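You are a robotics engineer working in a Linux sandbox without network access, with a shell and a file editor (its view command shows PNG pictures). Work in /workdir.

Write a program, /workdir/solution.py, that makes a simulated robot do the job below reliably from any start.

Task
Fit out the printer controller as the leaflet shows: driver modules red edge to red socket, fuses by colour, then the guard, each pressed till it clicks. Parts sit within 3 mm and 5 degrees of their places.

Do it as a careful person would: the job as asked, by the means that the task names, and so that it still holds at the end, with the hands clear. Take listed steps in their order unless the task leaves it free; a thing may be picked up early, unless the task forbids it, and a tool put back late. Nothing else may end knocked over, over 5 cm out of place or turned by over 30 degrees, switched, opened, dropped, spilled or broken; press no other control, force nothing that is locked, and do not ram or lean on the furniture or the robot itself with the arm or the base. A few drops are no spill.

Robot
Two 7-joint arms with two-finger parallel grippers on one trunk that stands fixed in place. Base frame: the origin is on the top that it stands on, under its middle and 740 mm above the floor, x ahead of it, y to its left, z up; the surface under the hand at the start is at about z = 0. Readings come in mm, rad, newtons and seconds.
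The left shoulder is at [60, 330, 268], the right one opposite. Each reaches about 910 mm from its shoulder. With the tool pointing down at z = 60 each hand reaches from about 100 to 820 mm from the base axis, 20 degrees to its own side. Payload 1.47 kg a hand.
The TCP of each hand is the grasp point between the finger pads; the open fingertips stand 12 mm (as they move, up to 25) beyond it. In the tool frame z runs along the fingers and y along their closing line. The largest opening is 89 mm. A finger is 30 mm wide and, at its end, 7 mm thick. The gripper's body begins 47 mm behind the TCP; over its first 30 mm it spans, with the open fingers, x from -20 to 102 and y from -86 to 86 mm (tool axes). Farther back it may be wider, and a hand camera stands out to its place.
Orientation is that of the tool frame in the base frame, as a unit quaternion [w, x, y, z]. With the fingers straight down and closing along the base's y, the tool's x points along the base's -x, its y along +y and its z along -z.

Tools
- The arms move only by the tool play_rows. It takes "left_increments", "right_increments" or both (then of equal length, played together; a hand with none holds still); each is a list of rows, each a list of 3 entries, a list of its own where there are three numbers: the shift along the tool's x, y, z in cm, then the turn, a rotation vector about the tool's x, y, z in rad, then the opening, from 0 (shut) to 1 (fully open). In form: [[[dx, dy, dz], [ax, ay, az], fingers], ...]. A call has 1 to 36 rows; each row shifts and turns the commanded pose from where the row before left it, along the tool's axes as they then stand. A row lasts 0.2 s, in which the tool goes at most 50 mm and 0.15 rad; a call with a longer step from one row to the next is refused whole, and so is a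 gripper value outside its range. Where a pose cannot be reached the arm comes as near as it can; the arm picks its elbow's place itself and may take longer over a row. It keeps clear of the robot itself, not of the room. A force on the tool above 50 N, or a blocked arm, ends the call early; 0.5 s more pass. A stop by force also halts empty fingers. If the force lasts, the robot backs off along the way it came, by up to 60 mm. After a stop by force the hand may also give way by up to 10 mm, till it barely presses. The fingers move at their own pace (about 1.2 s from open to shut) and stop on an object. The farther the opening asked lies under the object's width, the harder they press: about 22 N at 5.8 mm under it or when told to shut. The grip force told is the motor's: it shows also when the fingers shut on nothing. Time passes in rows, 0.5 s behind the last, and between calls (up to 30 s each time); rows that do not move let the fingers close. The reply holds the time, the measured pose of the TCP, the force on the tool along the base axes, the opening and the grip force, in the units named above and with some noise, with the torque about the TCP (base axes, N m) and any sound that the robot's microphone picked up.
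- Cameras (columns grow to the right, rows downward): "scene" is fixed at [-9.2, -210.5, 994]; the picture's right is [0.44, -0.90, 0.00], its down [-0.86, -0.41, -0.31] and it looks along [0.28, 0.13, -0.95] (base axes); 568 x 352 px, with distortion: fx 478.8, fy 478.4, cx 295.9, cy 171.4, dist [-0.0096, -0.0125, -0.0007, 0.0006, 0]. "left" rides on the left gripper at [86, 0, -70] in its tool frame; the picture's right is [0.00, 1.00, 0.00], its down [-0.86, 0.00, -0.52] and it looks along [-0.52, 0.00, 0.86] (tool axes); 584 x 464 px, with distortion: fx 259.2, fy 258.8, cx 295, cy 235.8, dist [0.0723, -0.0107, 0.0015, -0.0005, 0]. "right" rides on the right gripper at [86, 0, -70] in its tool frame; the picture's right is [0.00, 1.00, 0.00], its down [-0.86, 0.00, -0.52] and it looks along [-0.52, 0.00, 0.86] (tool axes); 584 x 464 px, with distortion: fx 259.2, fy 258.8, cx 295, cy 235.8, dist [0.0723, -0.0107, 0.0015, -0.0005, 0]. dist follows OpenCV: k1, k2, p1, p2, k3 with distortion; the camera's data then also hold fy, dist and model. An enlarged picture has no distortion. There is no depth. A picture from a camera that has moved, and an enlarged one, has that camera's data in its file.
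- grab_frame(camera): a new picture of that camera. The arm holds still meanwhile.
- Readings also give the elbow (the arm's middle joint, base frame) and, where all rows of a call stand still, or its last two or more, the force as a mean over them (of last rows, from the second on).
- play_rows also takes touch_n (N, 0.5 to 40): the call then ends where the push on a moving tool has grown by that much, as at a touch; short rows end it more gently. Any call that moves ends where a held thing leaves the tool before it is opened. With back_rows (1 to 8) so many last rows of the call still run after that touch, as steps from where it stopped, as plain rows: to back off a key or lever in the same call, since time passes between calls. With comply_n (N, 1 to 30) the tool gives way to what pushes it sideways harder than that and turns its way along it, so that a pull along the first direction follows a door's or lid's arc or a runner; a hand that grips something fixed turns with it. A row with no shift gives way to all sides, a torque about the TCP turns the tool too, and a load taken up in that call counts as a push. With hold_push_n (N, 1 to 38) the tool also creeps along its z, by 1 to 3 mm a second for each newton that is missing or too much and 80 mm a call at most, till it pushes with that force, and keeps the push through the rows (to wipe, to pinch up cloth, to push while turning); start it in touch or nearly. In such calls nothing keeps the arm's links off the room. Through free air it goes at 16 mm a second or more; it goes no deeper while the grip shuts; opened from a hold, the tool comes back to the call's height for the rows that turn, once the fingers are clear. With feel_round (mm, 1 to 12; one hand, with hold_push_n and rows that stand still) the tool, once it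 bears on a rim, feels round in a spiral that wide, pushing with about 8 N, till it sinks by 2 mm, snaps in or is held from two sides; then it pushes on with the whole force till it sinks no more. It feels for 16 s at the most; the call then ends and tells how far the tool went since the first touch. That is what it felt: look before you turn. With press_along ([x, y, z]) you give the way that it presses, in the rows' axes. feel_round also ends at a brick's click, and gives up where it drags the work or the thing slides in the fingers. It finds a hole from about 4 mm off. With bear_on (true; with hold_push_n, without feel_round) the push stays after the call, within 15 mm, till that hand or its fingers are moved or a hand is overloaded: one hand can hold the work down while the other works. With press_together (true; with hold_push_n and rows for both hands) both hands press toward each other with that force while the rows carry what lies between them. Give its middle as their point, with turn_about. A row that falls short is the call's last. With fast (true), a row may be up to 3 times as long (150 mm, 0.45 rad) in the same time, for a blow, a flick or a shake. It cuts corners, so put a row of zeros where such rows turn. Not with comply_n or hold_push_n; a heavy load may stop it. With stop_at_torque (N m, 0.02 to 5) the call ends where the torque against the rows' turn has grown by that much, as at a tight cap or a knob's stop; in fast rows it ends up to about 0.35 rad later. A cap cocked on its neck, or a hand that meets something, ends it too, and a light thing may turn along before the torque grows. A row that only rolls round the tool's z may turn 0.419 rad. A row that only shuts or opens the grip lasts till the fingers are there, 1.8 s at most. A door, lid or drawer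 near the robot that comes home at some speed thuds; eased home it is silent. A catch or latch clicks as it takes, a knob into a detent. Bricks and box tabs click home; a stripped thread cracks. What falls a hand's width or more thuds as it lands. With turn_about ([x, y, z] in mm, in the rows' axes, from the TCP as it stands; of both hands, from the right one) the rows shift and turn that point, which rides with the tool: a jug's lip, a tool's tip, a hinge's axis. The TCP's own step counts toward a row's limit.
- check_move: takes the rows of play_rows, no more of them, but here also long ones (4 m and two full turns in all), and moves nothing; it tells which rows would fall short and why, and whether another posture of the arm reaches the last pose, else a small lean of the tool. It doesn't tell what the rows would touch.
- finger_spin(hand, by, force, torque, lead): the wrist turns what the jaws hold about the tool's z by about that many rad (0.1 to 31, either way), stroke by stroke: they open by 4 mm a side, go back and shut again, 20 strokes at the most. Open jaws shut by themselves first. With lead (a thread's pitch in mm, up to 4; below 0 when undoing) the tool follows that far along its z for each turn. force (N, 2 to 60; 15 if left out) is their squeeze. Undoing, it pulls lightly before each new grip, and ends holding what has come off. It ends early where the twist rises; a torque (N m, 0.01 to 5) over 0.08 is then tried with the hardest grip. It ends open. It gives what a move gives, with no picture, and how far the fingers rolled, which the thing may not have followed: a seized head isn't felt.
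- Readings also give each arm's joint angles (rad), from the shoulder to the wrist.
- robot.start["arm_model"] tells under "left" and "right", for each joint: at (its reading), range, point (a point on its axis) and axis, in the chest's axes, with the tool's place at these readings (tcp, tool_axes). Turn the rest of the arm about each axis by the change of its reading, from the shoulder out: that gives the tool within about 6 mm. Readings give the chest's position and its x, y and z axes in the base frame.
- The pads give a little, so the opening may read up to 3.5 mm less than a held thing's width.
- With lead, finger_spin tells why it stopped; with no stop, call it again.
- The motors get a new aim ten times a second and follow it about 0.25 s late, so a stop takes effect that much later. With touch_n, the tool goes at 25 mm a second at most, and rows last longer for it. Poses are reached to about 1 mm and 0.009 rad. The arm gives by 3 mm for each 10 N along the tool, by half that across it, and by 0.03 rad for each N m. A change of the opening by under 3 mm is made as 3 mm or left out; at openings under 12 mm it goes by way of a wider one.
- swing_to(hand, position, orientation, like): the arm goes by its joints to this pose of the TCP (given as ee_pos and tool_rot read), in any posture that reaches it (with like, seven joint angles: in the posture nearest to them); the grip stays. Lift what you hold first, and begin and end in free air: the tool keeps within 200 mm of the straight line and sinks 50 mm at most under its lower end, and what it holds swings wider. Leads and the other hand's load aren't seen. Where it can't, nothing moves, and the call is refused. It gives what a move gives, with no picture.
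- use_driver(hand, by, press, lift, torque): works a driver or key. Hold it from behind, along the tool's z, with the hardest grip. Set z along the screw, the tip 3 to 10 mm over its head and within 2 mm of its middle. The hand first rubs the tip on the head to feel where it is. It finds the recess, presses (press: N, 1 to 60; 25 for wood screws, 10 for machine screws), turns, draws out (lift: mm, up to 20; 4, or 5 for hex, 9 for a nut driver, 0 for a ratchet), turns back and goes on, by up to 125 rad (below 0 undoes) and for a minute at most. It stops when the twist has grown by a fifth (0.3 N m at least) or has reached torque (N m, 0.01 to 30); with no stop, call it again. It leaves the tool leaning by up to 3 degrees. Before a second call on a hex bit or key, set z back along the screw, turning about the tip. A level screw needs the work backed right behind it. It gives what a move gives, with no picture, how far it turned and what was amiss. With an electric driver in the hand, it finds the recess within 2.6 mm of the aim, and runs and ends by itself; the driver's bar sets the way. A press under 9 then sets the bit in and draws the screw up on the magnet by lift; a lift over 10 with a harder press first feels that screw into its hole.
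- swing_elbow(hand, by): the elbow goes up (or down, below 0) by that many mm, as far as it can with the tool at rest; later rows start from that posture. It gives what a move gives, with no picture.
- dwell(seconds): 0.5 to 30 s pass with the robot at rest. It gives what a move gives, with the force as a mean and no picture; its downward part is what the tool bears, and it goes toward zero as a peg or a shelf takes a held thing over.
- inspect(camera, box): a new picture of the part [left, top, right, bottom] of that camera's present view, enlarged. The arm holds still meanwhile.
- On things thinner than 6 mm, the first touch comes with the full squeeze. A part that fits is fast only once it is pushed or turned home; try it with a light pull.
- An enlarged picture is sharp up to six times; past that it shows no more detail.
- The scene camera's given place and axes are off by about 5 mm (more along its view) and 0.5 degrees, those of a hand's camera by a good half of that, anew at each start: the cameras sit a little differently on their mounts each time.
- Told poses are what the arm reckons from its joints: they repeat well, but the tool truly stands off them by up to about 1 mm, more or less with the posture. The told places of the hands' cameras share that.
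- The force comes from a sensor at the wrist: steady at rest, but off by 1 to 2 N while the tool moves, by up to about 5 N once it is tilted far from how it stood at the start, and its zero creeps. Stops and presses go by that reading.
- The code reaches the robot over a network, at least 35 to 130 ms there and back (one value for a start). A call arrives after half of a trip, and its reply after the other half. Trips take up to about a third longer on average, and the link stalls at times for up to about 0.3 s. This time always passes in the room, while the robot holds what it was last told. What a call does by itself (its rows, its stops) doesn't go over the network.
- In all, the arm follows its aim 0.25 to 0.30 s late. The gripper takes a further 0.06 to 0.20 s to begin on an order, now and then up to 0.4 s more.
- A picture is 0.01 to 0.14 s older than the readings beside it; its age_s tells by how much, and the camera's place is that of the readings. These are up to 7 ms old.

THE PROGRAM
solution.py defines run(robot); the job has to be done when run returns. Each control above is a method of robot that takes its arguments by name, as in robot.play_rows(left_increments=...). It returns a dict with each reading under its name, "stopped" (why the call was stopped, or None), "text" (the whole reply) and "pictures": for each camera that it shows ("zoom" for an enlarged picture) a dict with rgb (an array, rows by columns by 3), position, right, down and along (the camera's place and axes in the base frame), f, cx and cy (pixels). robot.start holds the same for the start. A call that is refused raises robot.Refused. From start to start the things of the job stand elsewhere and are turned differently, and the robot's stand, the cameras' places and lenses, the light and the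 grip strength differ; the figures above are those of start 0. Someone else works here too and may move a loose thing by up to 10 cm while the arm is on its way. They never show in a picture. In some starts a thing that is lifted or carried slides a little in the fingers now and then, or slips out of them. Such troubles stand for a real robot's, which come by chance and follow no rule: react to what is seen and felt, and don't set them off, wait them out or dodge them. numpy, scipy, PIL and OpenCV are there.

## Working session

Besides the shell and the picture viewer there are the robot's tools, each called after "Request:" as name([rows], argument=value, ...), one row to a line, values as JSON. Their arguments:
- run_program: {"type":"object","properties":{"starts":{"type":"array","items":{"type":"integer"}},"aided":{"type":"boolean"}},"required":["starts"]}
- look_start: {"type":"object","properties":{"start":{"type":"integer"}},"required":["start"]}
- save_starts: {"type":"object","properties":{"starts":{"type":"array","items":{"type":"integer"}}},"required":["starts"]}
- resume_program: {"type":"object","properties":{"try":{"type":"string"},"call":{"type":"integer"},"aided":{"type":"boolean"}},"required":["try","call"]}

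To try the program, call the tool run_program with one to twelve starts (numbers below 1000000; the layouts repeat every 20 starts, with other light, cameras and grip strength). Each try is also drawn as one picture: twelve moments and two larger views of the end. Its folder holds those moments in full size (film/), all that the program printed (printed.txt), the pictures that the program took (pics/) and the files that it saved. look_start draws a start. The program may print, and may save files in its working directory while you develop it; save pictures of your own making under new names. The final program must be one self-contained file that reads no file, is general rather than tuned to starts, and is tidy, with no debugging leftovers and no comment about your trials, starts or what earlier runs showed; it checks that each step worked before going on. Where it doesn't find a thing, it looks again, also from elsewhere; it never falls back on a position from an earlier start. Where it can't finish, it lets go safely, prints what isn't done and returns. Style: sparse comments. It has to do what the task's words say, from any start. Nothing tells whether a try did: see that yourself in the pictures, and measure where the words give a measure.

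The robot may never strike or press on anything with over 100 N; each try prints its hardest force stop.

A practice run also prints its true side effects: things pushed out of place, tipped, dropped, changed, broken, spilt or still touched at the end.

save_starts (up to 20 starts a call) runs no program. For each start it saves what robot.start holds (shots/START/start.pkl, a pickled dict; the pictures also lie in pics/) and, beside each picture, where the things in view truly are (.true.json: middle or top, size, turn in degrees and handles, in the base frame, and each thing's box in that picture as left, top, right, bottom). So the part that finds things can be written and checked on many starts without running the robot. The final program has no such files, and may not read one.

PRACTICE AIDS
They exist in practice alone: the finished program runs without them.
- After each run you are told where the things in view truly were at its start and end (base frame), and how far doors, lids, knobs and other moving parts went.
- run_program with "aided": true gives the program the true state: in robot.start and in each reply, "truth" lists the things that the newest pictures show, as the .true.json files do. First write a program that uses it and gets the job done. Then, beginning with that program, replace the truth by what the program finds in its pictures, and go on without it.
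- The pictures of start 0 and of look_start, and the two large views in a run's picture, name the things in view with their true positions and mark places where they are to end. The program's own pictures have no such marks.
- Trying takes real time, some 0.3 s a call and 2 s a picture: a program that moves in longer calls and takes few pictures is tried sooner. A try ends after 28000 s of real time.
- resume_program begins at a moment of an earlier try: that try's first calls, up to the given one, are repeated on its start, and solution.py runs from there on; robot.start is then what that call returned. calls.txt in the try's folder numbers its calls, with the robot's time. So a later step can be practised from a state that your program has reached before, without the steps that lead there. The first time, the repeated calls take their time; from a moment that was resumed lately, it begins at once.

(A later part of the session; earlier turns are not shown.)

Request:
run_program(starts=[50,51,45,47,56,57,58,59,40,41,48,44], aided=true)

```text
start 50: the program ran to its end; ended at 1925 s after 1282 calls; force stops 0; side effects: none; picture: runs/029_start50/film.png
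truly, at the start (base frame, mm): printer controller middle [203.0, -172.0, 40.0], turned 166.0 degrees; blue driver module middle [246.0, 68.0, 16.0], turned 102.0 degrees; blue driver module middle [151.0, -36.0, 12.0], turned -177.0 degrees; blue driver module middle [258.0, -67.0, 7.0], turned 101.0 degrees; gold driver module middle [153.0, 90.0, 7.0], turned -45.0 degrees; red blade fuse middle [336.0, -54.0, 2.0], turned -113.0 degrees; blue blade fuse middle [337.0, 2.0, 2.0], turned -122.0 degrees; board guard middle [197.0, -478.0, 20.0], turned -134.0 degrees; controller leaflet middle [471.0, -169.0, 133.0], turned -85.0 degrees; module board middle [240.0, 15.0, 10.0], turned -90.0 degrees; guard board middle [222.0, -387.0, 5.0], turned -71.0 degrees
truly, at the end (base frame, mm): printer controller middle [202.0, -172.0, 40.0], turned 166.0 degrees; blue driver module middle [244.0, -205.0, 53.0], turned 166.0 degrees; blue driver module middle [213.0, -197.0, 53.0], turned 166.0 degrees; blue driver module middle [181.0, -189.0, 54.0], turned 166.0 degrees; gold driver module middle [151.0, -182.0, 53.0], turned 166.0 degrees; red blade fuse middle [259.0, -161.0, 51.0], turned 167.0 degrees; blue blade fuse middle [224.0, -152.0, 51.0], turned 166.0 degrees; board guard middle [187.0, -301.0, 39.0], turned -102.0 degrees; guard board middle [223.0, -387.0, 5.0], turned -71.0 degrees
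trying again: the left arm was stopped: stopped in row 5 (left hand): the held thing left the tool; the commanded pose is now the measured one
trying again: the left arm was stopped: stopped in row 9 (left hand): the arm was blocked (arm near the other arm); the commanded pose is now the measured one
trying again: the right arm was stopped: stopped in row 10 (right hand): the held thing left the tool; the commanded pose is now the measured one
trying again: the right arm was stopped: stopped in row 9 (right hand): the held thing left the tool; the commanded pose is now the measured one
trying again: the orange guard cannot be gripped where it lies
trying again: the orange guard cannot be gripped where it lies
trying again: the orange guard cannot be gripped where it lies
trying again: the orange guard cannot be gripped where it lies
trying again: the orange guard cannot be gripped where it lies
trying again: the orange guard cannot be gripped where it lies
trying again: the orange guard cannot be gripped where it lies
trying again: the orange guard cannot be gripped where it lies
trying again: the orange guard cannot be gripped where it lies
trying again: the orange guard cannot be gripped where it lies
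trying again: the orange guard cannot be gripped where it lies
trying again: the orange guard cannot be gripped where it lies
trying again: the orange guard cannot be gripped where it lies
Not done: orange guard
3001s real, 1925s sim, 313 pictures

start 51: the program ran to its end; ended at 1771 s after 1037 calls; force stops 0; side effects: none; picture: runs/029_start51/film.png
truly, at the start (base frame, mm): printer controller middle [242.0, -250.0, 40.0], turned -82.0 degrees; blue driver module middle [289.0, 45.0, 12.0], turned 80.0 degrees; blue driver module middle [192.0, -120.0, 12.0], turned -92.0 degrees; blue driver module middle [262.0, -82.0, 16.0], turned -177.0 degrees; gold driver module middle [201.0, -28.0, 16.0], turned 178.0 degrees; red blade fuse middle [299.0, -96.0, 11.0], turned 167.0 degrees; blue blade fuse middle [329.0, -14.0, 2.0], turned -26.0 degrees; board guard middle [215.0, -466.0, 20.0], turned -31.0 degrees; controller leaflet middle [469.0, -318.0, 133.0], turned -97.0 degrees; module board middle [240.0, -35.0, 10.0], turned -90.0 degrees; guard board middle [218.0, -494.0, 5.0], turned -115.0 degrees
truly, at the end (base frame, mm): printer controller middle [242.0, -249.0, 40.0], turned -82.0 degrees; blue driver module middle [261.0, -230.0, 53.0], turned -82.0 degrees; blue driver module middle [256.0, -199.0, 54.0], turned -81.0 degrees; blue driver module middle [266.0, -262.0, 53.0], turned -82.0 degrees; gold driver module middle [270.0, -294.0, 53.0], turned -82.0 degrees; red blade fuse middle [210.0, -202.0, 51.0], turned -82.0 degrees; blue blade fuse middle [216.0, -237.0, 51.0], turned -83.0 degrees; board guard middle [242.0, -249.0, 83.0], turned 98.0 degrees; guard board middle [218.0, -494.0, 5.0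], turned -115.0 degrees
trying again: the board is no longer where it was
trying again: the orange guard has turned in the fingers
trying again: the right arm was stopped: stopped in row 5 (right hand): the held thing left the tool; the commanded pose is now the measured one
All parts and the guard are home.
2770s real, 1771s sim, 201 pictures

start 45: the program ran to its end; ended at 1586 s after 929 calls; force stops 0; side effects: none; picture: runs/029_start45/film.png
truly, at the start (base frame, mm): printer controller middle [219.0, -141.0, 40.0], turned -116.0 degrees; blue driver module middle [243.0, 66.0, 16.0], turned -164.0 degrees; blue driver module middle [205.0, 52.0, 22.0], turned -93.0 degrees; blue driver module middle [262.0, 29.0, 16.0], turned 23.0 degrees; gold driver module middle [209.0, 112.0, 22.0], turned -93.0 degrees; red blade fuse middle [295.0, 47.0, 20.0], turned -93.0 degrees; blue blade fuse middle [315.0, 118.0, 11.0], turned 5.0 degrees; board guard middle [263.0, -475.0, 20.0], turned 165.0 degrees; controller leaflet middle [448.0, -147.0, 133.0], turned -88.0 degrees; module board middle [242.0, 80.0, 10.0], turned -93.0 degrees; guard board middle [245.0, -381.0, 5.0], turned -91.0 degrees
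truly, at the end (base frame, mm): printer controller middle [218.0, -141.0, 40.0], turned -116.0 degrees; blue driver module middle [245.0, -136.0, 53.0], turned -116.0 degrees; blue driver module middle [259.0, -108.0, 53.0], turned -116.0 degrees; blue driver module middle [231.0, -165.0, 53.0], turned -116.0 degrees; gold driver module middle [217.0, -194.0, 54.0], turned -116.0 degrees; red blade fuse middle [219.0, -84.0, 51.0], turned -116.0 degrees; blue blade fuse middle [204.0, -116.0, 51.0], turned -116.0 degrees; board guard middle [218.0, -141.0, 83.0], turned -116.0 degrees; guard board middle [245.0, -381.0, 5.0], turned -91.0 degrees
trying again: the left arm was stopped: stopped in row 14 (left hand): the held thing left the tool; the commanded pose is now the measured one
trying again: the left arm was stopped: stopped in row 10 (left hand): the held thing left the tool; the commanded pose is now the measured one
trying again: the blue fuse has turned in the fingers
All parts and the guard are home.
2446s real, 1586s sim, 188 pictures

start 47: the program ran to its end; ended at 2539 s after 1450 calls; force stops 0; side effects: none; picture: runs/029_start47/film.png
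truly, at the start (base frame, mm): printer controller middle [226.0, -179.0, 40.0], turned -102.0 degrees; blue driver module middle [228.0, 58.0, 16.0], turned -64.0 degrees; blue driver module middle [166.0, 40.0, 16.0], turned 149.0 degrees; blue driver module middle [242.0, 5.0, 22.0], turned -109.0 degrees; gold driver module middle [163.0, 104.0, 10.0], turned 168.0 degrees; red blade fuse middle [302.0, -26.0, 8.0], turned 15.0 degrees; blue blade fuse middle [316.0, 69.0, 11.0], turned -109.0 degrees; board guard middle [221.0, -489.0, 20.0], turned -148.0 degrees; controller leaflet middle [462.0, -247.0, 133.0], turned -92.0 degrees; module board middle [237.0, 38.0, 10.0], turned -109.0 degrees; guard board middle [243.0, -434.0, 5.0], turned -94.0 degrees
truly, at the end (base frame, mm): printer controller middle [226.0, -179.0, 40.0], turned -102.0 degrees; blue driver module middle [244.0, -200.0, 53.0], turned -102.0 degrees; blue driver module middle [251.0, -168.0, 54.0], turned -102.0 degrees; blue driver module middle [258.0, -137.0, 53.0], turned -102.0 degrees; gold driver module middle [237.0, -231.0, 53.0], turned -103.0 degrees; red blade fuse middle [214.0, -123.0, 51.0], turned -103.0 degrees; blue blade fuse middle [206.0, -158.0, 51.0], turned -103.0 degrees; board guard middle [226.0, -179.0, 83.0], turned -102.0 degrees; guard board middle [243.0, -434.0, 5.0], turned -94.0 degrees
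trying again: the left arm was stopped: stopped in row 9 (left hand): the held thing left the tool; the commanded pose is now the measured one
trying again: the left arm was stopped: stopped in row 5 (left hand): the held thing left the tool; the commanded pose is now the measured one
trying again: the left arm was stopped: stopped in row 10 (left hand): the held thing left the tool; the commanded pose is now the measured one
trying again: the left arm was stopped: stopped in row 20 (left hand): the held thing left the tool; the commanded pose is now the measured one
trying again: the left arm was stopped: stopped in row 17 (left hand): the held thing left the tool; the commanded pose is now the measured one
trying again: the gold module has turned in the fingers
trying again: the fingers did not close squarely on the red fuse
trying again: the fingers did not close squarely on the red fuse
trying again: the fingers did not close squarely on the red fuse
trying again: the fingers did not close squarely on the red fuse
trying again: the red fuse cannot be gripped where it lies
trying again: the right arm was stopped: stopped in row 7 (right hand): the held thing left the tool; the commanded pose is now the measured one
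All parts and the guard are home.
3779s real, 2539s sim, 349 pictures

start 56: the program ran to its end; ended at 1482 s after 741 calls; force stops 0; side effects: none; picture: runs/029_start56/film.png
truly, at the start (base frame, mm): printer controller middle [268.0, -71.0, 40.0], turned -167.0 degrees; blue driver module middle [297.0, 136.0, 22.0], turned -84.0 degrees; blue driver module middle [230.0, 42.0, 16.0], turned 72.0 degrees; blue driver module middle [322.0, 55.0, 16.0], turned 31.0 degrees; gold driver module middle [224.0, 149.0, 16.0], turned -68.0 degrees; red blade fuse middle [377.0, 78.0, 2.0], turned -157.0 degrees; blue blade fuse middle [359.0, 176.0, 8.0], turned 49.0 degrees; board guard middle [281.0, -271.0, 20.0], turned 97.0 degrees; controller leaflet middle [493.0, -130.0, 133.0], turned -90.0 degrees; guard board middle [273.0, -290.0, 5.0], turned -93.0 degrees; module board middle [285.0, 105.0, 10.0], turned -84.0 degrees
truly, at the end (base frame, mm): printer controller middle [268.0, -71.0, 40.0], turned -167.0 degrees; blue driver module middle [320.0, -82.0, 53.0], turned -167.0 degrees; blue driver module middle [289.0, -89.0, 53.0], turned -166.0 degrees; blue driver module middle [258.0, -96.0, 53.0], turned -166.0 degrees; gold driver module middle [227.0, -104.0, 53.0], turned -166.0 degrees; red blade fuse middle [373.0, 103.0, 2.0], turned -154.0 degrees; blue blade fuse middle [360.0, 176.0, 8.0], turned 49.0 degrees; board guard middle [281.0, -271.0, 20.0], turned 97.0 degrees
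trying again: the red fuse cannot be gripped where it lies
trying again: the red fuse cannot be gripped where it lies
trying again: the red fuse cannot be gripped where it lies
trying again: the red fuse cannot be gripped where it lies
trying again: the red fuse cannot be gripped where it lies
trying again: the red fuse cannot be gripped where it lies
trying again: the red fuse cannot be gripped where it lies
trying again: the red fuse cannot be gripped where it lies
trying again: the red fuse cannot be gripped where it lies
trying again: the red fuse cannot be gripped where it lies
trying again: the red fuse cannot be gripped where it lies
trying again: the red fuse cannot be gripped where it lies
trying again: the red fuse cannot be gripped where it lies
trying again: the red fuse cannot be gripped where it lies
trying again: the red fuse cannot be gripped where it lies
Not done: red fuse, blue fuse, orange guard
2102s real, 1482s sim, 194 pictures

start 57: the program ran to its end; ended at 1618 s after 917 calls; force stops 0; side effects: none; picture: runs/029_start57/film.png
truly, at the start (base frame, mm): printer controller middle [242.0, -90.0, 40.0], turned -100.0 degrees; blue driver module middle [265.0, 140.0, 22.0], turned -92.0 degrees; blue driver module middle [184.0, 85.0, 16.0], turned -111.0 degrees; blue driver module middle [240.0, 76.0, 16.0], turned -69.0 degrees; gold driver module middle [236.0, 173.0, 16.0], turned -174.0 degrees; red blade fuse middle [298.0, 102.0, 11.0], turned -92.0 degrees; blue blade fuse middle [305.0, 178.0, 7.0], turned 178.0 degrees; board guard middle [239.0, -375.0, 20.0], turned -59.0 degrees; controller leaflet middle [471.0, -114.0, 133.0], turned -94.0 degrees; module board middle [249.0, 110.0, 10.0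], turned -92.0 degrees; guard board middle [216.0, -330.0, 5.0], turned -82.0 degrees
truly, at the end (base frame, mm): printer controller middle [242.0, -91.0, 40.0], turned -100.0 degrees; blue driver module middle [272.0, -47.0, 53.0], turned -100.0 degrees; blue driver module middle [266.0, -79.0, 53.0], turned -100.0 degrees; blue driver module middle [261.0, -110.0, 54.0], turned -100.0 degrees; gold driver module middle [255.0, -142.0, 53.0], turned -100.0 degrees; red blade fuse middle [227.0, -35.0, 51.0], turned -100.0 degrees; blue blade fuse middle [221.0, -71.0, 51.0], turned 80.0 degrees; board guard middle [242.0, -91.0, 83.0], turned 80.0 degrees
trying again: the gold module is no longer where it was
trying again: the red fuse is no longer where it was
trying again: the fingers did not close squarely on the red fuse
All parts and the guard are home.
2392s real, 1618s sim, 185 pictures

start 58: the program ran to its end; ended at 1571 s after 885 calls; force stops 0; side effects: none; picture: runs/029_start58/film.png
truly, at the start (base frame, mm): printer controller middle [299.0, -87.0, 40.0], turned -102.0 degrees; blue driver module middle [294.0, 171.0, 16.0], turned -65.0 degrees; blue driver module middle [226.0, 102.0, 16.0], turned 87.0 degrees; blue driver module middle [285.0, 101.0, 16.0], turned 143.0 degrees; gold driver module middle [255.0, 145.0, 22.0], turned -90.0 degrees; red blade fuse middle [345.0, 85.0, 20.0], turned -90.0 degrees; blue blade fuse middle [393.0, 124.0, 2.0], turned -90.0 degrees; board guard middle [262.0, -400.0, 20.0], turned 2.0 degrees; controller leaflet middle [489.0, -144.0, 133.0], turned -90.0 degrees; module board middle [290.0, 115.0, 10.0], turned -90.0 degrees; guard board middle [286.0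, -364.0, 5.0], turned -98.0 degrees
truly, at the end (base frame, mm): printer controller middle [298.0, -86.0, 40.0], turned -101.0 degrees; blue driver module middle [323.0, -75.0, 53.0], turned -101.0 degrees; blue driver module middle [329.0, -43.0, 53.0], turned -101.0 degrees; blue driver module middle [316.0, -106.0, 53.0], turned -101.0 degrees; gold driver module middle [310.0, -137.0, 53.0], turned -101.0 degrees; red blade fuse middle [285.0, -30.0, 51.0], turned -102.0 degrees; blue blade fuse middle [277.0, -66.0, 51.0], turned -101.0 degrees; board guard middle [298.0, -86.0, 83.0], turned 79.0 degrees; guard board middle [286.0, -364.0, 5.0], turned -98.0 degrees
trying again: the blue fuse is no longer where it was
trying again: the left arm was stopped: stopped in row 34 (left hand): the force on the tool changed by as much as was asked; the commanded pose now lies on the row's line, as far along as the tool got
trying again: the left arm was stopped: stopped in row 36 (left hand): the force on the tool changed by as much as was asked; the commanded pose now lies on the row's line, as far along as the tool got
trying again: the left arm was stopped: stopped in row 5 (left hand): the force on the tool changed by as much as was asked; the commanded pose now lies on the row's line, as far along as the tool got
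All parts and the guard are home.
2523s real, 1571s sim, 164 pictures

start 59: the program ran to its end; ended at 1792 s after 1016 calls; force stops 0; side effects: none; picture: runs/029_start59/film.png
truly, at the start (base frame, mm): printer controller middle [279.0, -65.0, 40.0], turned -176.0 degrees; blue driver module middle [324.0, 206.0, 7.0], turned 70.0 degrees; blue driver module middle [224.0, 89.0, 16.0], turned -11.0 degrees; blue driver module middle [302.0, 76.0, 22.0], turned -94.0 degrees; gold driver module middle [204.0, 145.0, 11.0], turned 166.0 degrees; red blade fuse middle [340.0, 104.0, 11.0], turned -98.0 degrees; blue blade fuse middle [389.0, 132.0, 2.0], turned -171.0 degrees; board guard middle [279.0, -308.0, 20.0], turned 120.0 degrees; controller leaflet middle [523.0, -79.0, 133.0], turned -82.0 degrees; module board middle [289.0, 107.0, 10.0], turned -94.0 degrees
truly, at the end (base frame, mm): printer controller middle [278.0, -62.0, 40.0], turned -174.0 degrees; blue driver module middle [296.0, -82.0, 53.0], turned -174.0 degrees; blue driver module middle [264.0, -85.0, 53.0], turned -174.0 degrees; blue driver module middle [328.0, -79.0, 53.0], turned -174.0 degrees; gold driver module middle [232.0, -88.0, 53.0], turned -174.0 degrees; red blade fuse middle [327.0, -33.0, 51.0], turned 6.0 degrees; blue blade fuse middle [291.0, -36.0, 51.0], turned 6.0 degrees; board guard middle [278.0, -62.0, 83.0], turned -174.0 degrees; guard board middle [274.0, -370.0, 5.0], turned -96.0 degrees
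trying again: the red fuse does not click home
trying again: the left arm was stopped: stopped in row 24 (left hand): the force on the tool changed by as much as was asked; the commanded pose now lies on the row's line, as far along as the tool got
All parts and the guard are home.
2839s real, 1792s sim, 198 pictures

start 40: the program ran to its end; ended at 1329 s after 812 calls; force stops 0; side effects: none; picture: runs/029_start40/film.png
truly, at the start (base frame, mm): printer controller middle [304.0, -179.0, 40.0], turned -81.0 degrees; blue driver module middle [270.0, 28.0, 16.0], turned -145.0 degrees; blue driver module middle [219.0, -19.0, 16.0], turned -37.0 degrees; blue driver module middle [305.0, -15.0, 22.0], turned -90.0 degrees; gold driver module middle [233.0, 91.0, 11.0], turned 90.0 degrees; red blade fuse middle [315.0, 7.0, 11.0], turned 146.0 degrees; blue blade fuse middle [345.0, 45.0, 20.0], turned -90.0 degrees; board guard middle [275.0, -443.0, 20.0], turned -51.0 degrees; controller leaflet middle [499.0, -207.0, 133.0], turned -92.0 degrees; module board middle [290.0, 15.0, 10.0], turned -90.0 degrees; guard board middle [310.0, -415.0, 5.0], turned -87.0 degrees
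truly, at the end (base frame, mm): printer controller middle [304.0, -179.0, 40.0], turned -81.0 degrees; blue driver module middle [323.0, -160.0, 54.0], turned -81.0 degrees; blue driver module middle [328.0, -191.0, 53.0], turned -81.0 degrees; blue driver module middle [318.0, -128.0, 53.0], turned -81.0 degrees; gold driver module middle [333.0, -223.0, 53.0], turned -81.0 degrees; red blade fuse middle [272.0, -131.0, 51.0], turned 99.0 degrees; blue blade fuse middle [278.0, -167.0, 51.0], turned -82.0 degrees; board guard middle [304.0, -179.0, 83.0], turned 99.0 degrees; guard board middle [310.0, -415.0, 5.0], turned -87.0 degrees
trying again: the part is not where it was set down
All parts and the guard are home.
2090s real, 1329s sim, 157 pictures

start 41: the program ran to its end; ended at 1410 s after 792 calls; force stops 0; side effects: none; picture: runs/029_start41/film.png
truly, at the start (base frame, mm): printer controller middle [227.0, -151.0, 40.0], turned 3.0 degrees; blue driver module middle [255.0, 95.0, 22.0], turned -90.0 degrees; blue driver module middle [220.0, -13.0, 12.0], turned -49.0 degrees; blue driver module middle [255.0, 35.0, 22.0], turned -90.0 degrees; gold driver module middle [212.0, 59.0, 16.0], turned 162.0 degrees; red blade fuse middle [328.0, 41.0, 2.0], turned -7.0 degrees; blue blade fuse middle [299.0, 142.0, 2.0], turned 97.0 degrees; board guard middle [221.0, -416.0, 20.0], turned 81.0 degrees; controller leaflet middle [473.0, -85.0, 133.0], turned -85.0 degrees; module board middle [240.0, 65.0, 10.0], turned -90.0 degrees; guard board middle [240.0, -395.0, 5.0], turned -70.0 degrees
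truly, at the end (base frame, mm): printer controller middle [183.0, -116.0, 40.0], turned 3.0 degrees; blue driver module middle [134.0, -96.0, 53.0], turned 3.0 degrees; blue driver module middle [198.0, -93.0, 53.0], turned 3.0 degrees; blue driver module middle [166.0, -95.0, 53.0], turned 3.0 degrees; gold driver module middle [230.0, -91.0, 53.0], turned 3.0 degrees; red blade fuse middle [132.0, -143.0, 51.0], turned -177.0 degrees; blue blade fuse middle [168.0, -141.0, 51.0], turned -177.0 degrees; board guard middle [183.0, -116.0, 83.0], turned -177.0 degrees; guard board middle [240.0, -395.0, 5.0], turned -70.0 degrees
trying again: the controller does not look the same from all sides
trying again: the left arm was stopped: stopped in row 10 (left hand): the held thing left the tool; the commanded pose is now the measured one
All parts and the guard are home.
2102s real, 1410s sim, 160 pictures

start 48: the program ran to its end; ended at 2237 s after 1240 calls; force stops 0; side effects: none; picture: runs/029_start48/film.png
truly, at the start (base frame, mm): printer controller middle [292.0, -255.0, 40.0], turned -92.0 degrees; blue driver module middle [317.0, 15.0, 16.0], turned 107.0 degrees; blue driver module middle [252.0, -141.0, 7.0], turned -92.0 degrees; blue driver module middle [278.0, -76.0, 16.0], turned 32.0 degrees; gold driver module middle [244.0, 66.0, 7.0], turned 119.0 degrees; red blade fuse middle [392.0, -56.0, 2.0], turned 96.0 degrees; blue blade fuse middle [345.0, -26.0, 11.0], turned 0.0 degrees; board guard middle [245.0, -576.0, 20.0], turned 151.0 degrees; controller leaflet middle [519.0, -153.0, 133.0], turned -92.0 degrees; module board middle [290.0, -35.0, 10.0], turned -90.0 degrees; guard board middle [309.0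, -514.0, 5.0], turned -89.0 degrees
truly, at the end (base frame, mm): printer controller middle [291.0, -254.0, 40.0], turned -92.0 degrees; blue driver module middle [315.0, -207.0, 53.0], turned -92.0 degrees; blue driver module middle [314.0, -238.0, 53.0], turned -92.0 degrees; blue driver module middle [313.0, -270.0, 54.0], turned -92.0 degrees; gold driver module middle [312.0, -302.0, 53.0], turned -92.0 degrees; red blade fuse middle [269.0, -201.0, 51.0], turned -92.0 degrees; blue blade fuse middle [268.0, -237.0, 51.0], turned 87.0 degrees; board guard middle [291.0, -254.0, 83.0], turned -92.0 degrees; guard board middle [309.0, -514.0, 5.0], turned -89.0 degrees
trying again: the blue module is no longer where it was
trying again: the part is not where it was set down
trying again: the fuse does not go into the stand
trying again: the orange guard does not click home
All parts and the guard are home.
3385s real, 2237s sim, 246 pictures

start 44: the program ran to its end; ended at 1469 s after 867 calls; force stops 0; side effects: none; picture: runs/029_start44/film.png
truly, at the start (base frame, mm): printer controller middle [258.0, -156.0, 40.0], turned -175.0 degrees; blue driver module middle [329.0, 73.0, 16.0], turned -178.0 degrees; blue driver module middle [227.0, -12.0, 16.0], turned -172.0 degrees; blue driver module middle [282.0, 29.0, 16.0], turned 112.0 degrees; gold driver module middle [232.0, 80.0, 16.0], turned 110.0 degrees; red blade fuse middle [370.0, -24.0, 2.0], turned 64.0 degrees; blue blade fuse middle [387.0, 28.0, 2.0], turned 4.0 degrees; board guard middle [250.0, -460.0, 20.0], turned 111.0 degrees; controller leaflet middle [487.0, -264.0, 133.0], turned -91.0 degrees; module board middle [282.0, 38.0, 10.0],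 turned -106.0 degrees; guard board middle [289.0, -407.0, 5.0], turned -95.0 degrees
truly, at the end (base frame, mm): printer controller middle [258.0, -156.0, 40.0], turned -175.0 degrees; blue driver module middle [244.0, -179.0, 53.0], turned -175.0 degrees; blue driver module middle [276.0, -177.0, 53.0], turned -175.0 degrees; blue driver module middle [308.0, -174.0, 53.0], turned -175.0 degrees; gold driver module middle [212.0, -182.0, 53.0], turned -175.0 degrees; red blade fuse middle [308.0, -128.0, 51.0], turned 5.0 degrees; blue blade fuse middle [272.0, -131.0, 51.0], turned -175.0 degrees; board guard middle [258.0, -156.0, 83.0], turned -175.0 degrees; guard board middle [289.0, -407.0, 5.0], turned -95.0 degrees
trying again: the red fuse is no longer where it was
trying again: the fingers did not close squarely on the blue fuse
All parts and the guard are home.
2195s real, 1469s sim, 171 pictures
```

```bash
cd /workdir/dev; awk '/^> use/{u=NR} {a[NR]=$0} /TROUBLE.*right arm/{if(!f){f=NR}} END{for(i=f-12;i<f+95;i++) print a[i]}' ../runs/029_start50/log.txt | sed -E 's/ el=.*\] (stopped)/ \1/; s/ el=.*//' | cut -c1-200; ls ../runs/029_start50/film
```

```text
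[889] r 6 {'touch_n': 4} t=1536.4 p=[201.9, -473.4, 51.3] w=22.8/0 F=[-0.1, 0.4, 0.6]
[890] r 12 {'touch_n': 3.5} t=1539.5 p=[202.1, -473.3, 42.5] w=22.8/0 F=[0.0, 0.3, 0.4]
[891] r 4  t=1541.3 p=[202.2, -473.3, 42.5] w=14.0/26 F=[0.2, 0.3, 0.5]
[892] r 7  t=1543.3 p=[201.8, -473.3, 67.8] w=14.0/26 F=[0.0, 0.4, -0.5]
[893] r 5  t=1545.0 p=[202.0, -473.4, 87.4] w=14.0/26 F=[-0.1, 0.4, -0.6]
> check_held z#160
   track orange guard 0.71 d=[-0.14  0.02 -0.01] 0.5deg zoom#162
< check_held 6s G [-5.2 -0.1 19.7] turned 0.4
< pick 29s 
< take 83s 
> deliver z#163
[899] r 19  t=1548.5 p=[205.7, -314.3, 129.5] w=3.9/0 F=[0.1, 0.5, 0.5] stopped in row 10 (right hand): the held thing left the tool; the commanded pose is now the measured one {'stops so far': 1}
!!! TROUBLE in deliver: the right arm was stopped: stopped in row 10 (right hand): the held thing left the tool; the commanded pose is now the measured one z#162
> recover z#163
[900] r 4  t=1550.2 p=[205.5, -314.4, 129.3] w=8.1/0 F=[0.0, 0.4, 0.4]
[901] r 7  t=1552.2 p=[205.7, -314.3, 154.7] w=8.1/0 F=[0.1, 0.4, 0.4]
[902] r 6  t=1554.0 p=[205.3, -314.1, 184.9] w=8.1/0 F=[0.0, 0.4, 0.5]
< recover 4s 
> use z#163
< use 0s 
> take z#163
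> survey z#163
[904] r 17  t=1558.2 p=[300.6, -190.0, 330.2] w=8.1/0 F=[0.0, 0.2, 0.4]
   locate controller 0.64 171 [ 203. -171.   39.] zoom#164
[913] r 11  t=1565.9 p=[216.3, -363.5, 121.9] w=88.8/0 F=[0.0, 0.4, 0.6]
[916] r 19  t=1570.6 p=[230.4, -401.6, 122.1] w=88.8/0 F=[0.1, 0.5, 0.7]
   find orange guard 2 [ 207. -386.   16.] 0.67 706 tilt 0 zoom#171
[919] r 19  t=1577.7 p=[192.2, -407.0, 121.8] w=88.8/0 F=[0.1, 0.5, 0.7]
   find orange guard 3 [ 207. -386.   16.] 0.73 647 tilt 0 zoom#172
< survey 51s 
> plan z#173
< plan 3s orange guard at [ 212. -380.   23.] tilt 0 -> seat axis 1 w 14.0 open 23.0 lean 5 twist 73 hold at [ 0.   0.  22.2] phi 5
> pick z#173
[923] r 27  t=1587.6 p=[211.9, -377.4, 81.3] w=22.8/0 F=[0.1, 0.3, 0.5]
[924] r 5 {'touch_n': 5} t=1589.2 p=[212.3, -377.9, 71.3] w=22.8/0 F=[0.0, 0.5, 0.7]
   track orange guard 0.79 d=[ 0.03  0.02 -0.09] 0.4deg zoom#173
[926] r 6 {'touch_n': 4} t=1591.2 p=[212.1, -378.2, 56.1] w=22.8/0 F=[0.0, 0.3, 0.8]
[927] r 13 {'touch_n': 3.5} t=1594.6 p=[213.5, -377.7, 47.2] w=22.8/0 F=[0.1, 0.6, 0.7]
[928] r 4  t=1596.5 p=[213.6, -377.7, 47.1] w=14.0/27 F=[0.1, 0.6, 0.7]
[929] r 7  t=1598.6 p=[211.9, -377.2, 71.2] w=14.0/27 F=[0.1, 0.5, -0.4]
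[930] r 5  t=1600.2 p=[212.0, -377.3, 90.7] w=14.0/28 F=[0.1, 0.3, -0.4]
> check_held z#174
   track orange guard 0.73 d=[-0.02  0.01 -0.02] 0.5deg zoom#176
< check_held 4s G [-0.9 -0.1 23.6] turned 0.5
< pick 34s 
< take 88s 
> deliver z#177
[936] r 16  t=1603.3 p=[207.9, -249.5, 135.4] w=3.7/0 F=[0.2, 0.3, 0.8] stopped in row 9 (right hand): the held thing left the tool; the commanded pose is now the measured one {'stops so far': 1}
!!! TROUBLE in deliver: the right arm was stopped: stopped in row 9 (right hand): the held thing left the tool; the commanded pose is now the measured one z#176
> recover z#177
[937] r 4  t=1605.2 p=[208.0, -250.0, 134.9] w=8.7/0 F=[0.2, 0.3, 0.6]
[938] r 7  t=1607.2 p=[207.7, -249.8, 160.6] w=8.7/0 F=[0.3, 0.4, 0.7]
[939] r 6  t=1609.0 p=[207.7, -249.7, 190.7] w=8.7/0 F=[0.1, 0.4, 0.6]
< recover 6s 
> use z#177
< use 0s 
> take z#177
> survey z#177
[941] r 19  t=1613.6 p=[299.5, -189.9, 330.7] w=8.7/0 F=[0.1, 0.5, 0.8]
   locate controller 0.63 148 [ 203. -171.   39.] zoom#178
[949] check: ["row 9 (row 9: the arm would meet the robot's body; short by 17.0 mm and 0.0 rad; no clear posture reaches the last pose from here; it does with the tool turned by [-0.052, 0.262, 0.0] r
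[951] r 19  t=1623.2 p=[201.0, -318.8, 122.3] w=88.3/0 F=[0.0, 0.5, 0.7]
[953] check: ["row 6, 7, 8, 9, 10 (row 6: the arm would meet the robot's body; short by 5.0 mm and 0.227 rad; no clear posture reaches the last pose from here)"]
[955] r 11  t=1626.3 p=[191.0, -297.8, 122.5] w=88.3/0 F=[0.2, 0.3, 0.8]
   find orange guard 2 [ 172. -316.   12.] 0.82 943 tilt 12 zoom#185
< survey 32s 
> plan z#186
[957] check: ['row 3, 4, 5, 6, 7, 8, 9, 10, 11, 12 (row 3: joint 2, 4 at its end (1 is at the shoulder); short by 4.0 mm and 0.017 rad; another posture of the arm reaches the last pose)']
[958] check: ['row 3, 4, 5, 6, 7, 8, 9, 10, 11, 12, 13, 14, 15, 16, 17, 18 (row 3: joint 2, 4 at its end (1 is at the shoulder); short by 7.0 mm and 0.209 rad; another posture of the arm reaches the l
[959] check: ['row 3, 4, 5, 6, 7, 8, 9, 10, 11, 12, 13, 14, 15, 16, 17, 18, 19, 20 (row 3: joint 2, 4 at its end (1 is at the shoulder); short by 7.0 mm and 0.052 rad; another posture of the arm reach
[960] check: ['row 3, 4, 5, 6, 7, 8, 9, 10, 11, 12, 13 (row 3: joint 2, 4 at its end (1 is at the shoulder); short by 3.0 mm and 0.052 rad; another posture of the arm reaches the last pose)']
< plan 8s NONE
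!!! TROUBLE in take: the orange guard cannot be gripped where it lies z#185
> recover z#186
[961] r 4  t=1629.9 p=[191.0, -297.8, 122.5] w=88.3/0 F=[0.2, 0.3, 0.7]
[962] r 7  t=1632.0 p=[191.4, -298.2, 147.6] w=88.3/0 F=[0.0, 0.3, 0.6]
[963] r 6  t=1633.8 p=[191.6, -298.1, 177.4] w=88.3/0 F=[0.0, 0.5, 0.5]
< recover 7s 
> use z#186
< use 0s 
> take z#186
> survey z#186
[965] r 11  t=1636.7 p=[300.8, -190.2, 329.9] w=88.3/0 F=[0.0, 0.5, 0.6]
   locate controller 0.65 163 [ 202. -172.   39.] zoom#187
[973] check: ["row 8, 9 (row 8: the arm would meet the robot's body; short by 11.0 mm and 0.0 rad; no clear posture reaches the last pose from here)"]
[975] r 19  t=1644.9 p=[201.1, -319.7, 122.0] w=88.3/0 F=[0.1, 0.4, 0.7]
[977] check: ["row 6, 7, 8, 9, 10 (row 6: the arm would meet the robot's body; short by 5.0 mm and 0.209 rad; no clear posture reaches the last pose from here)"]
[979] r 11  t=1648.1 p=[192.1, -297.9, 121.4] w=88.3/0 F=[-0.1, 0.3, 0.8]
   find orange guard 2 [ 171. -316.   12.] 0.83 940 tilt 12 zoom#194
< survey 33s 
> plan z#195
[981] check: ['row 3, 4, 5, 6, 7, 8, 9, 10, 11, 12, 13, 14, 15, 16, 17, 18, 19, 20 (row 3: joint 2, 4 at its end (1 is at the shoulder); short by 8.0 mm and 0.07 rad; another posture of the arm reache
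[982] check: ['row 3, 4, 5, 6, 7, 8, 9, 10, 11, 12, 13, 14, 15, 16, 17, 18 (row 3: joint 2, 4 at its end (1 is at the shoulder); short by 6.0 mm and 0.209 rad; another posture of the arm reaches the l
[983] check: ['row 3, 4, 5, 6, 7, 8, 9, 10, 11, 12 (row 3: joint 2, 4 at its end (1 is at the shoulder); short by 4.0 mm and 0.017 rad; another posture of the arm reaches the last pose)']
[984] check: ['row 3, 4, 5, 6, 7, 8, 9, 10, 11, 12, 13 (row 3: joint 2, 4 at its end (1 is at the shoulder); short by 3.0 mm and 0.052 rad; another posture of the arm reaches the last pose)']
< plan 6s NONE
!!! TROUBLE in take: the orange guard cannot be gripped where it lies z#194
> recover z#195
[985] r 4  t=1651.5 p=[192.1, -298.0, 121.4] w=88.3/0 F=[0.0, 0.2, 0.8]
[986] r 7  t=1653.5 p=[191.9, -298.4, 146.5] w=88.3/0 F=[0.2, 0.4, 0.7]
[987] r 6  t=1655.3 p=[192.4, -298.3, 176.7] w=88.3/0 F=[0.0, 0.4, 0.7]
< recover 6s 
> use z#195
< use 0s 
> take z#195
> survey z#195
[989] r 11  t=1658.3 p=[299.4, -189.8, 330.0] w=88.3/0 F=[0.0, 0.3, 0.8]
00_0s.png
01_60s.png
02_108s.png
03_180s.png
04_295s.png
05_469s.png
06_648s.png
07_888s.png
08_1094s.png
09_1349s.png
10_1580s.png
11_1925s.png
```

View /workdir/runs/029_start50/film.png

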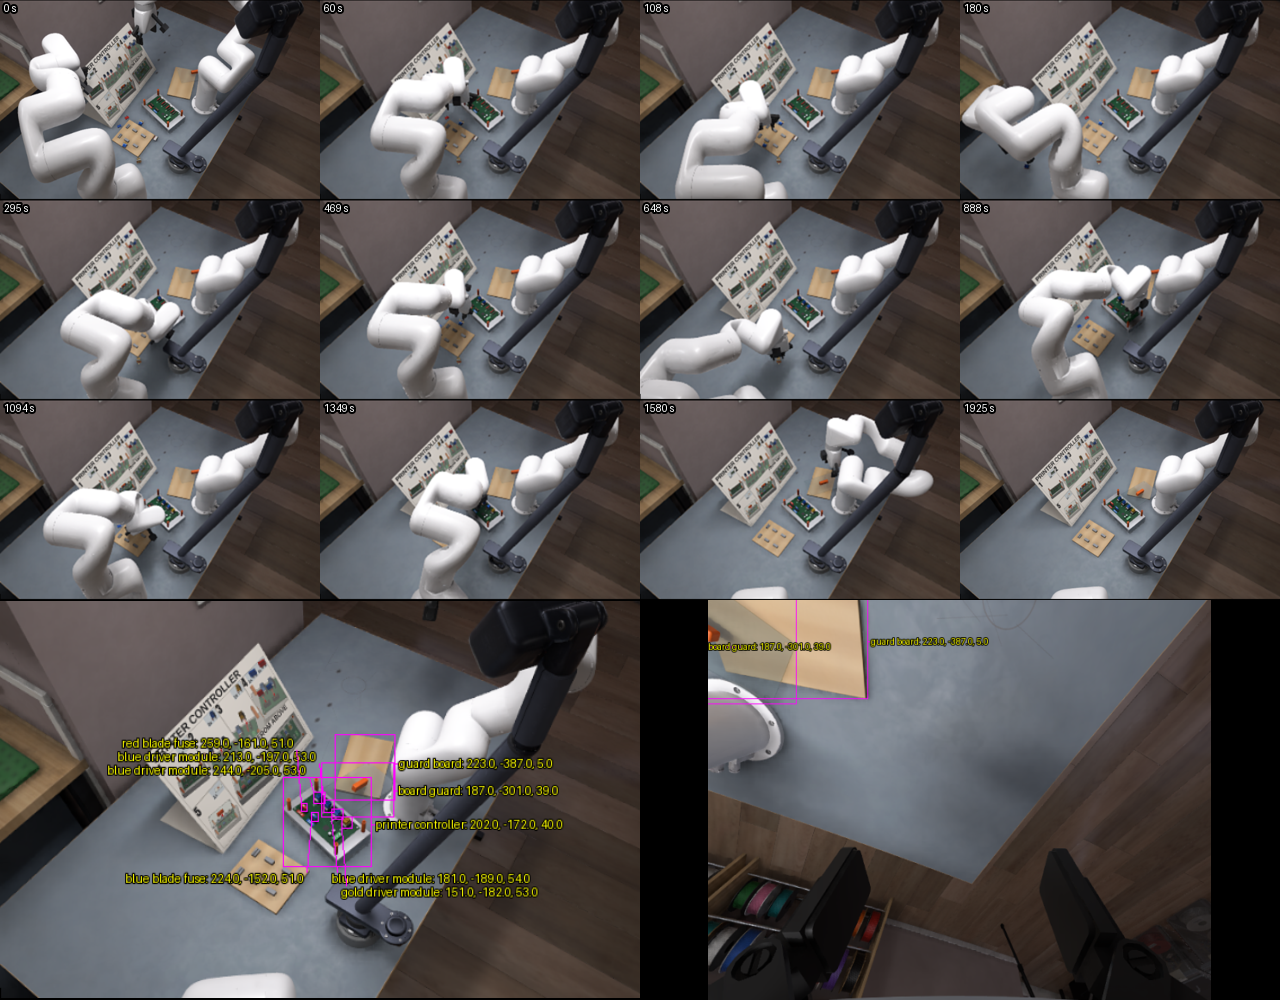

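```bash
cd /workdir; ls dev; wc -l dev/p[0-9]_*.py
```

```text
base.py
build.sh
ctl.pkl
ctl2.pkl
ed.py
eng0.py
lg.sh
lg2.sh
m_board.py
m_ctl.py
m_ctl2.py
m_guard.py
m_parts.py
mont.py
p1_geo.py
p2_models.py
p3_vis.py
p4_arm.py
p5_task.py
p6_job.py
parts0.pkl
pics.py
rect.py
show.py
t1.py
t_a.py
t_b.py
t_b2.py
t_b3.py
t_bias.py
t_blobs.py
t_cal.py
t_cal2.py
t_common.py
t_cover.py
t_dbg.py
t_dims.py
t_fitdims.py
t_fk.py
t_fling.py
t_gd.py
t_hand.py
t_haze.py
t_lay.py
t_loc.py
t_met.py
t_opt.py
t_opt2.py
t_opt3.py
t_parts.py
t_plan.py
t_scene.py
t_screen.py
t_seat.py
t_shove.py
t_slip.py
t_speck.py
t_stand.py
t_top.py
t_touch.py
x1.py
x10.py
x11.py
x2.py
x3.py
x4.py
x5.py
x6.py
x7.py
x8.py
x9.py
x_common.py
  139 dev/p1_geo.py
  252 dev/p2_models.py
  295 dev/p3_vis.py
  228 dev/p4_arm.py
  206 dev/p5_task.py
  472 dev/p6_job.py
 1592 total
```

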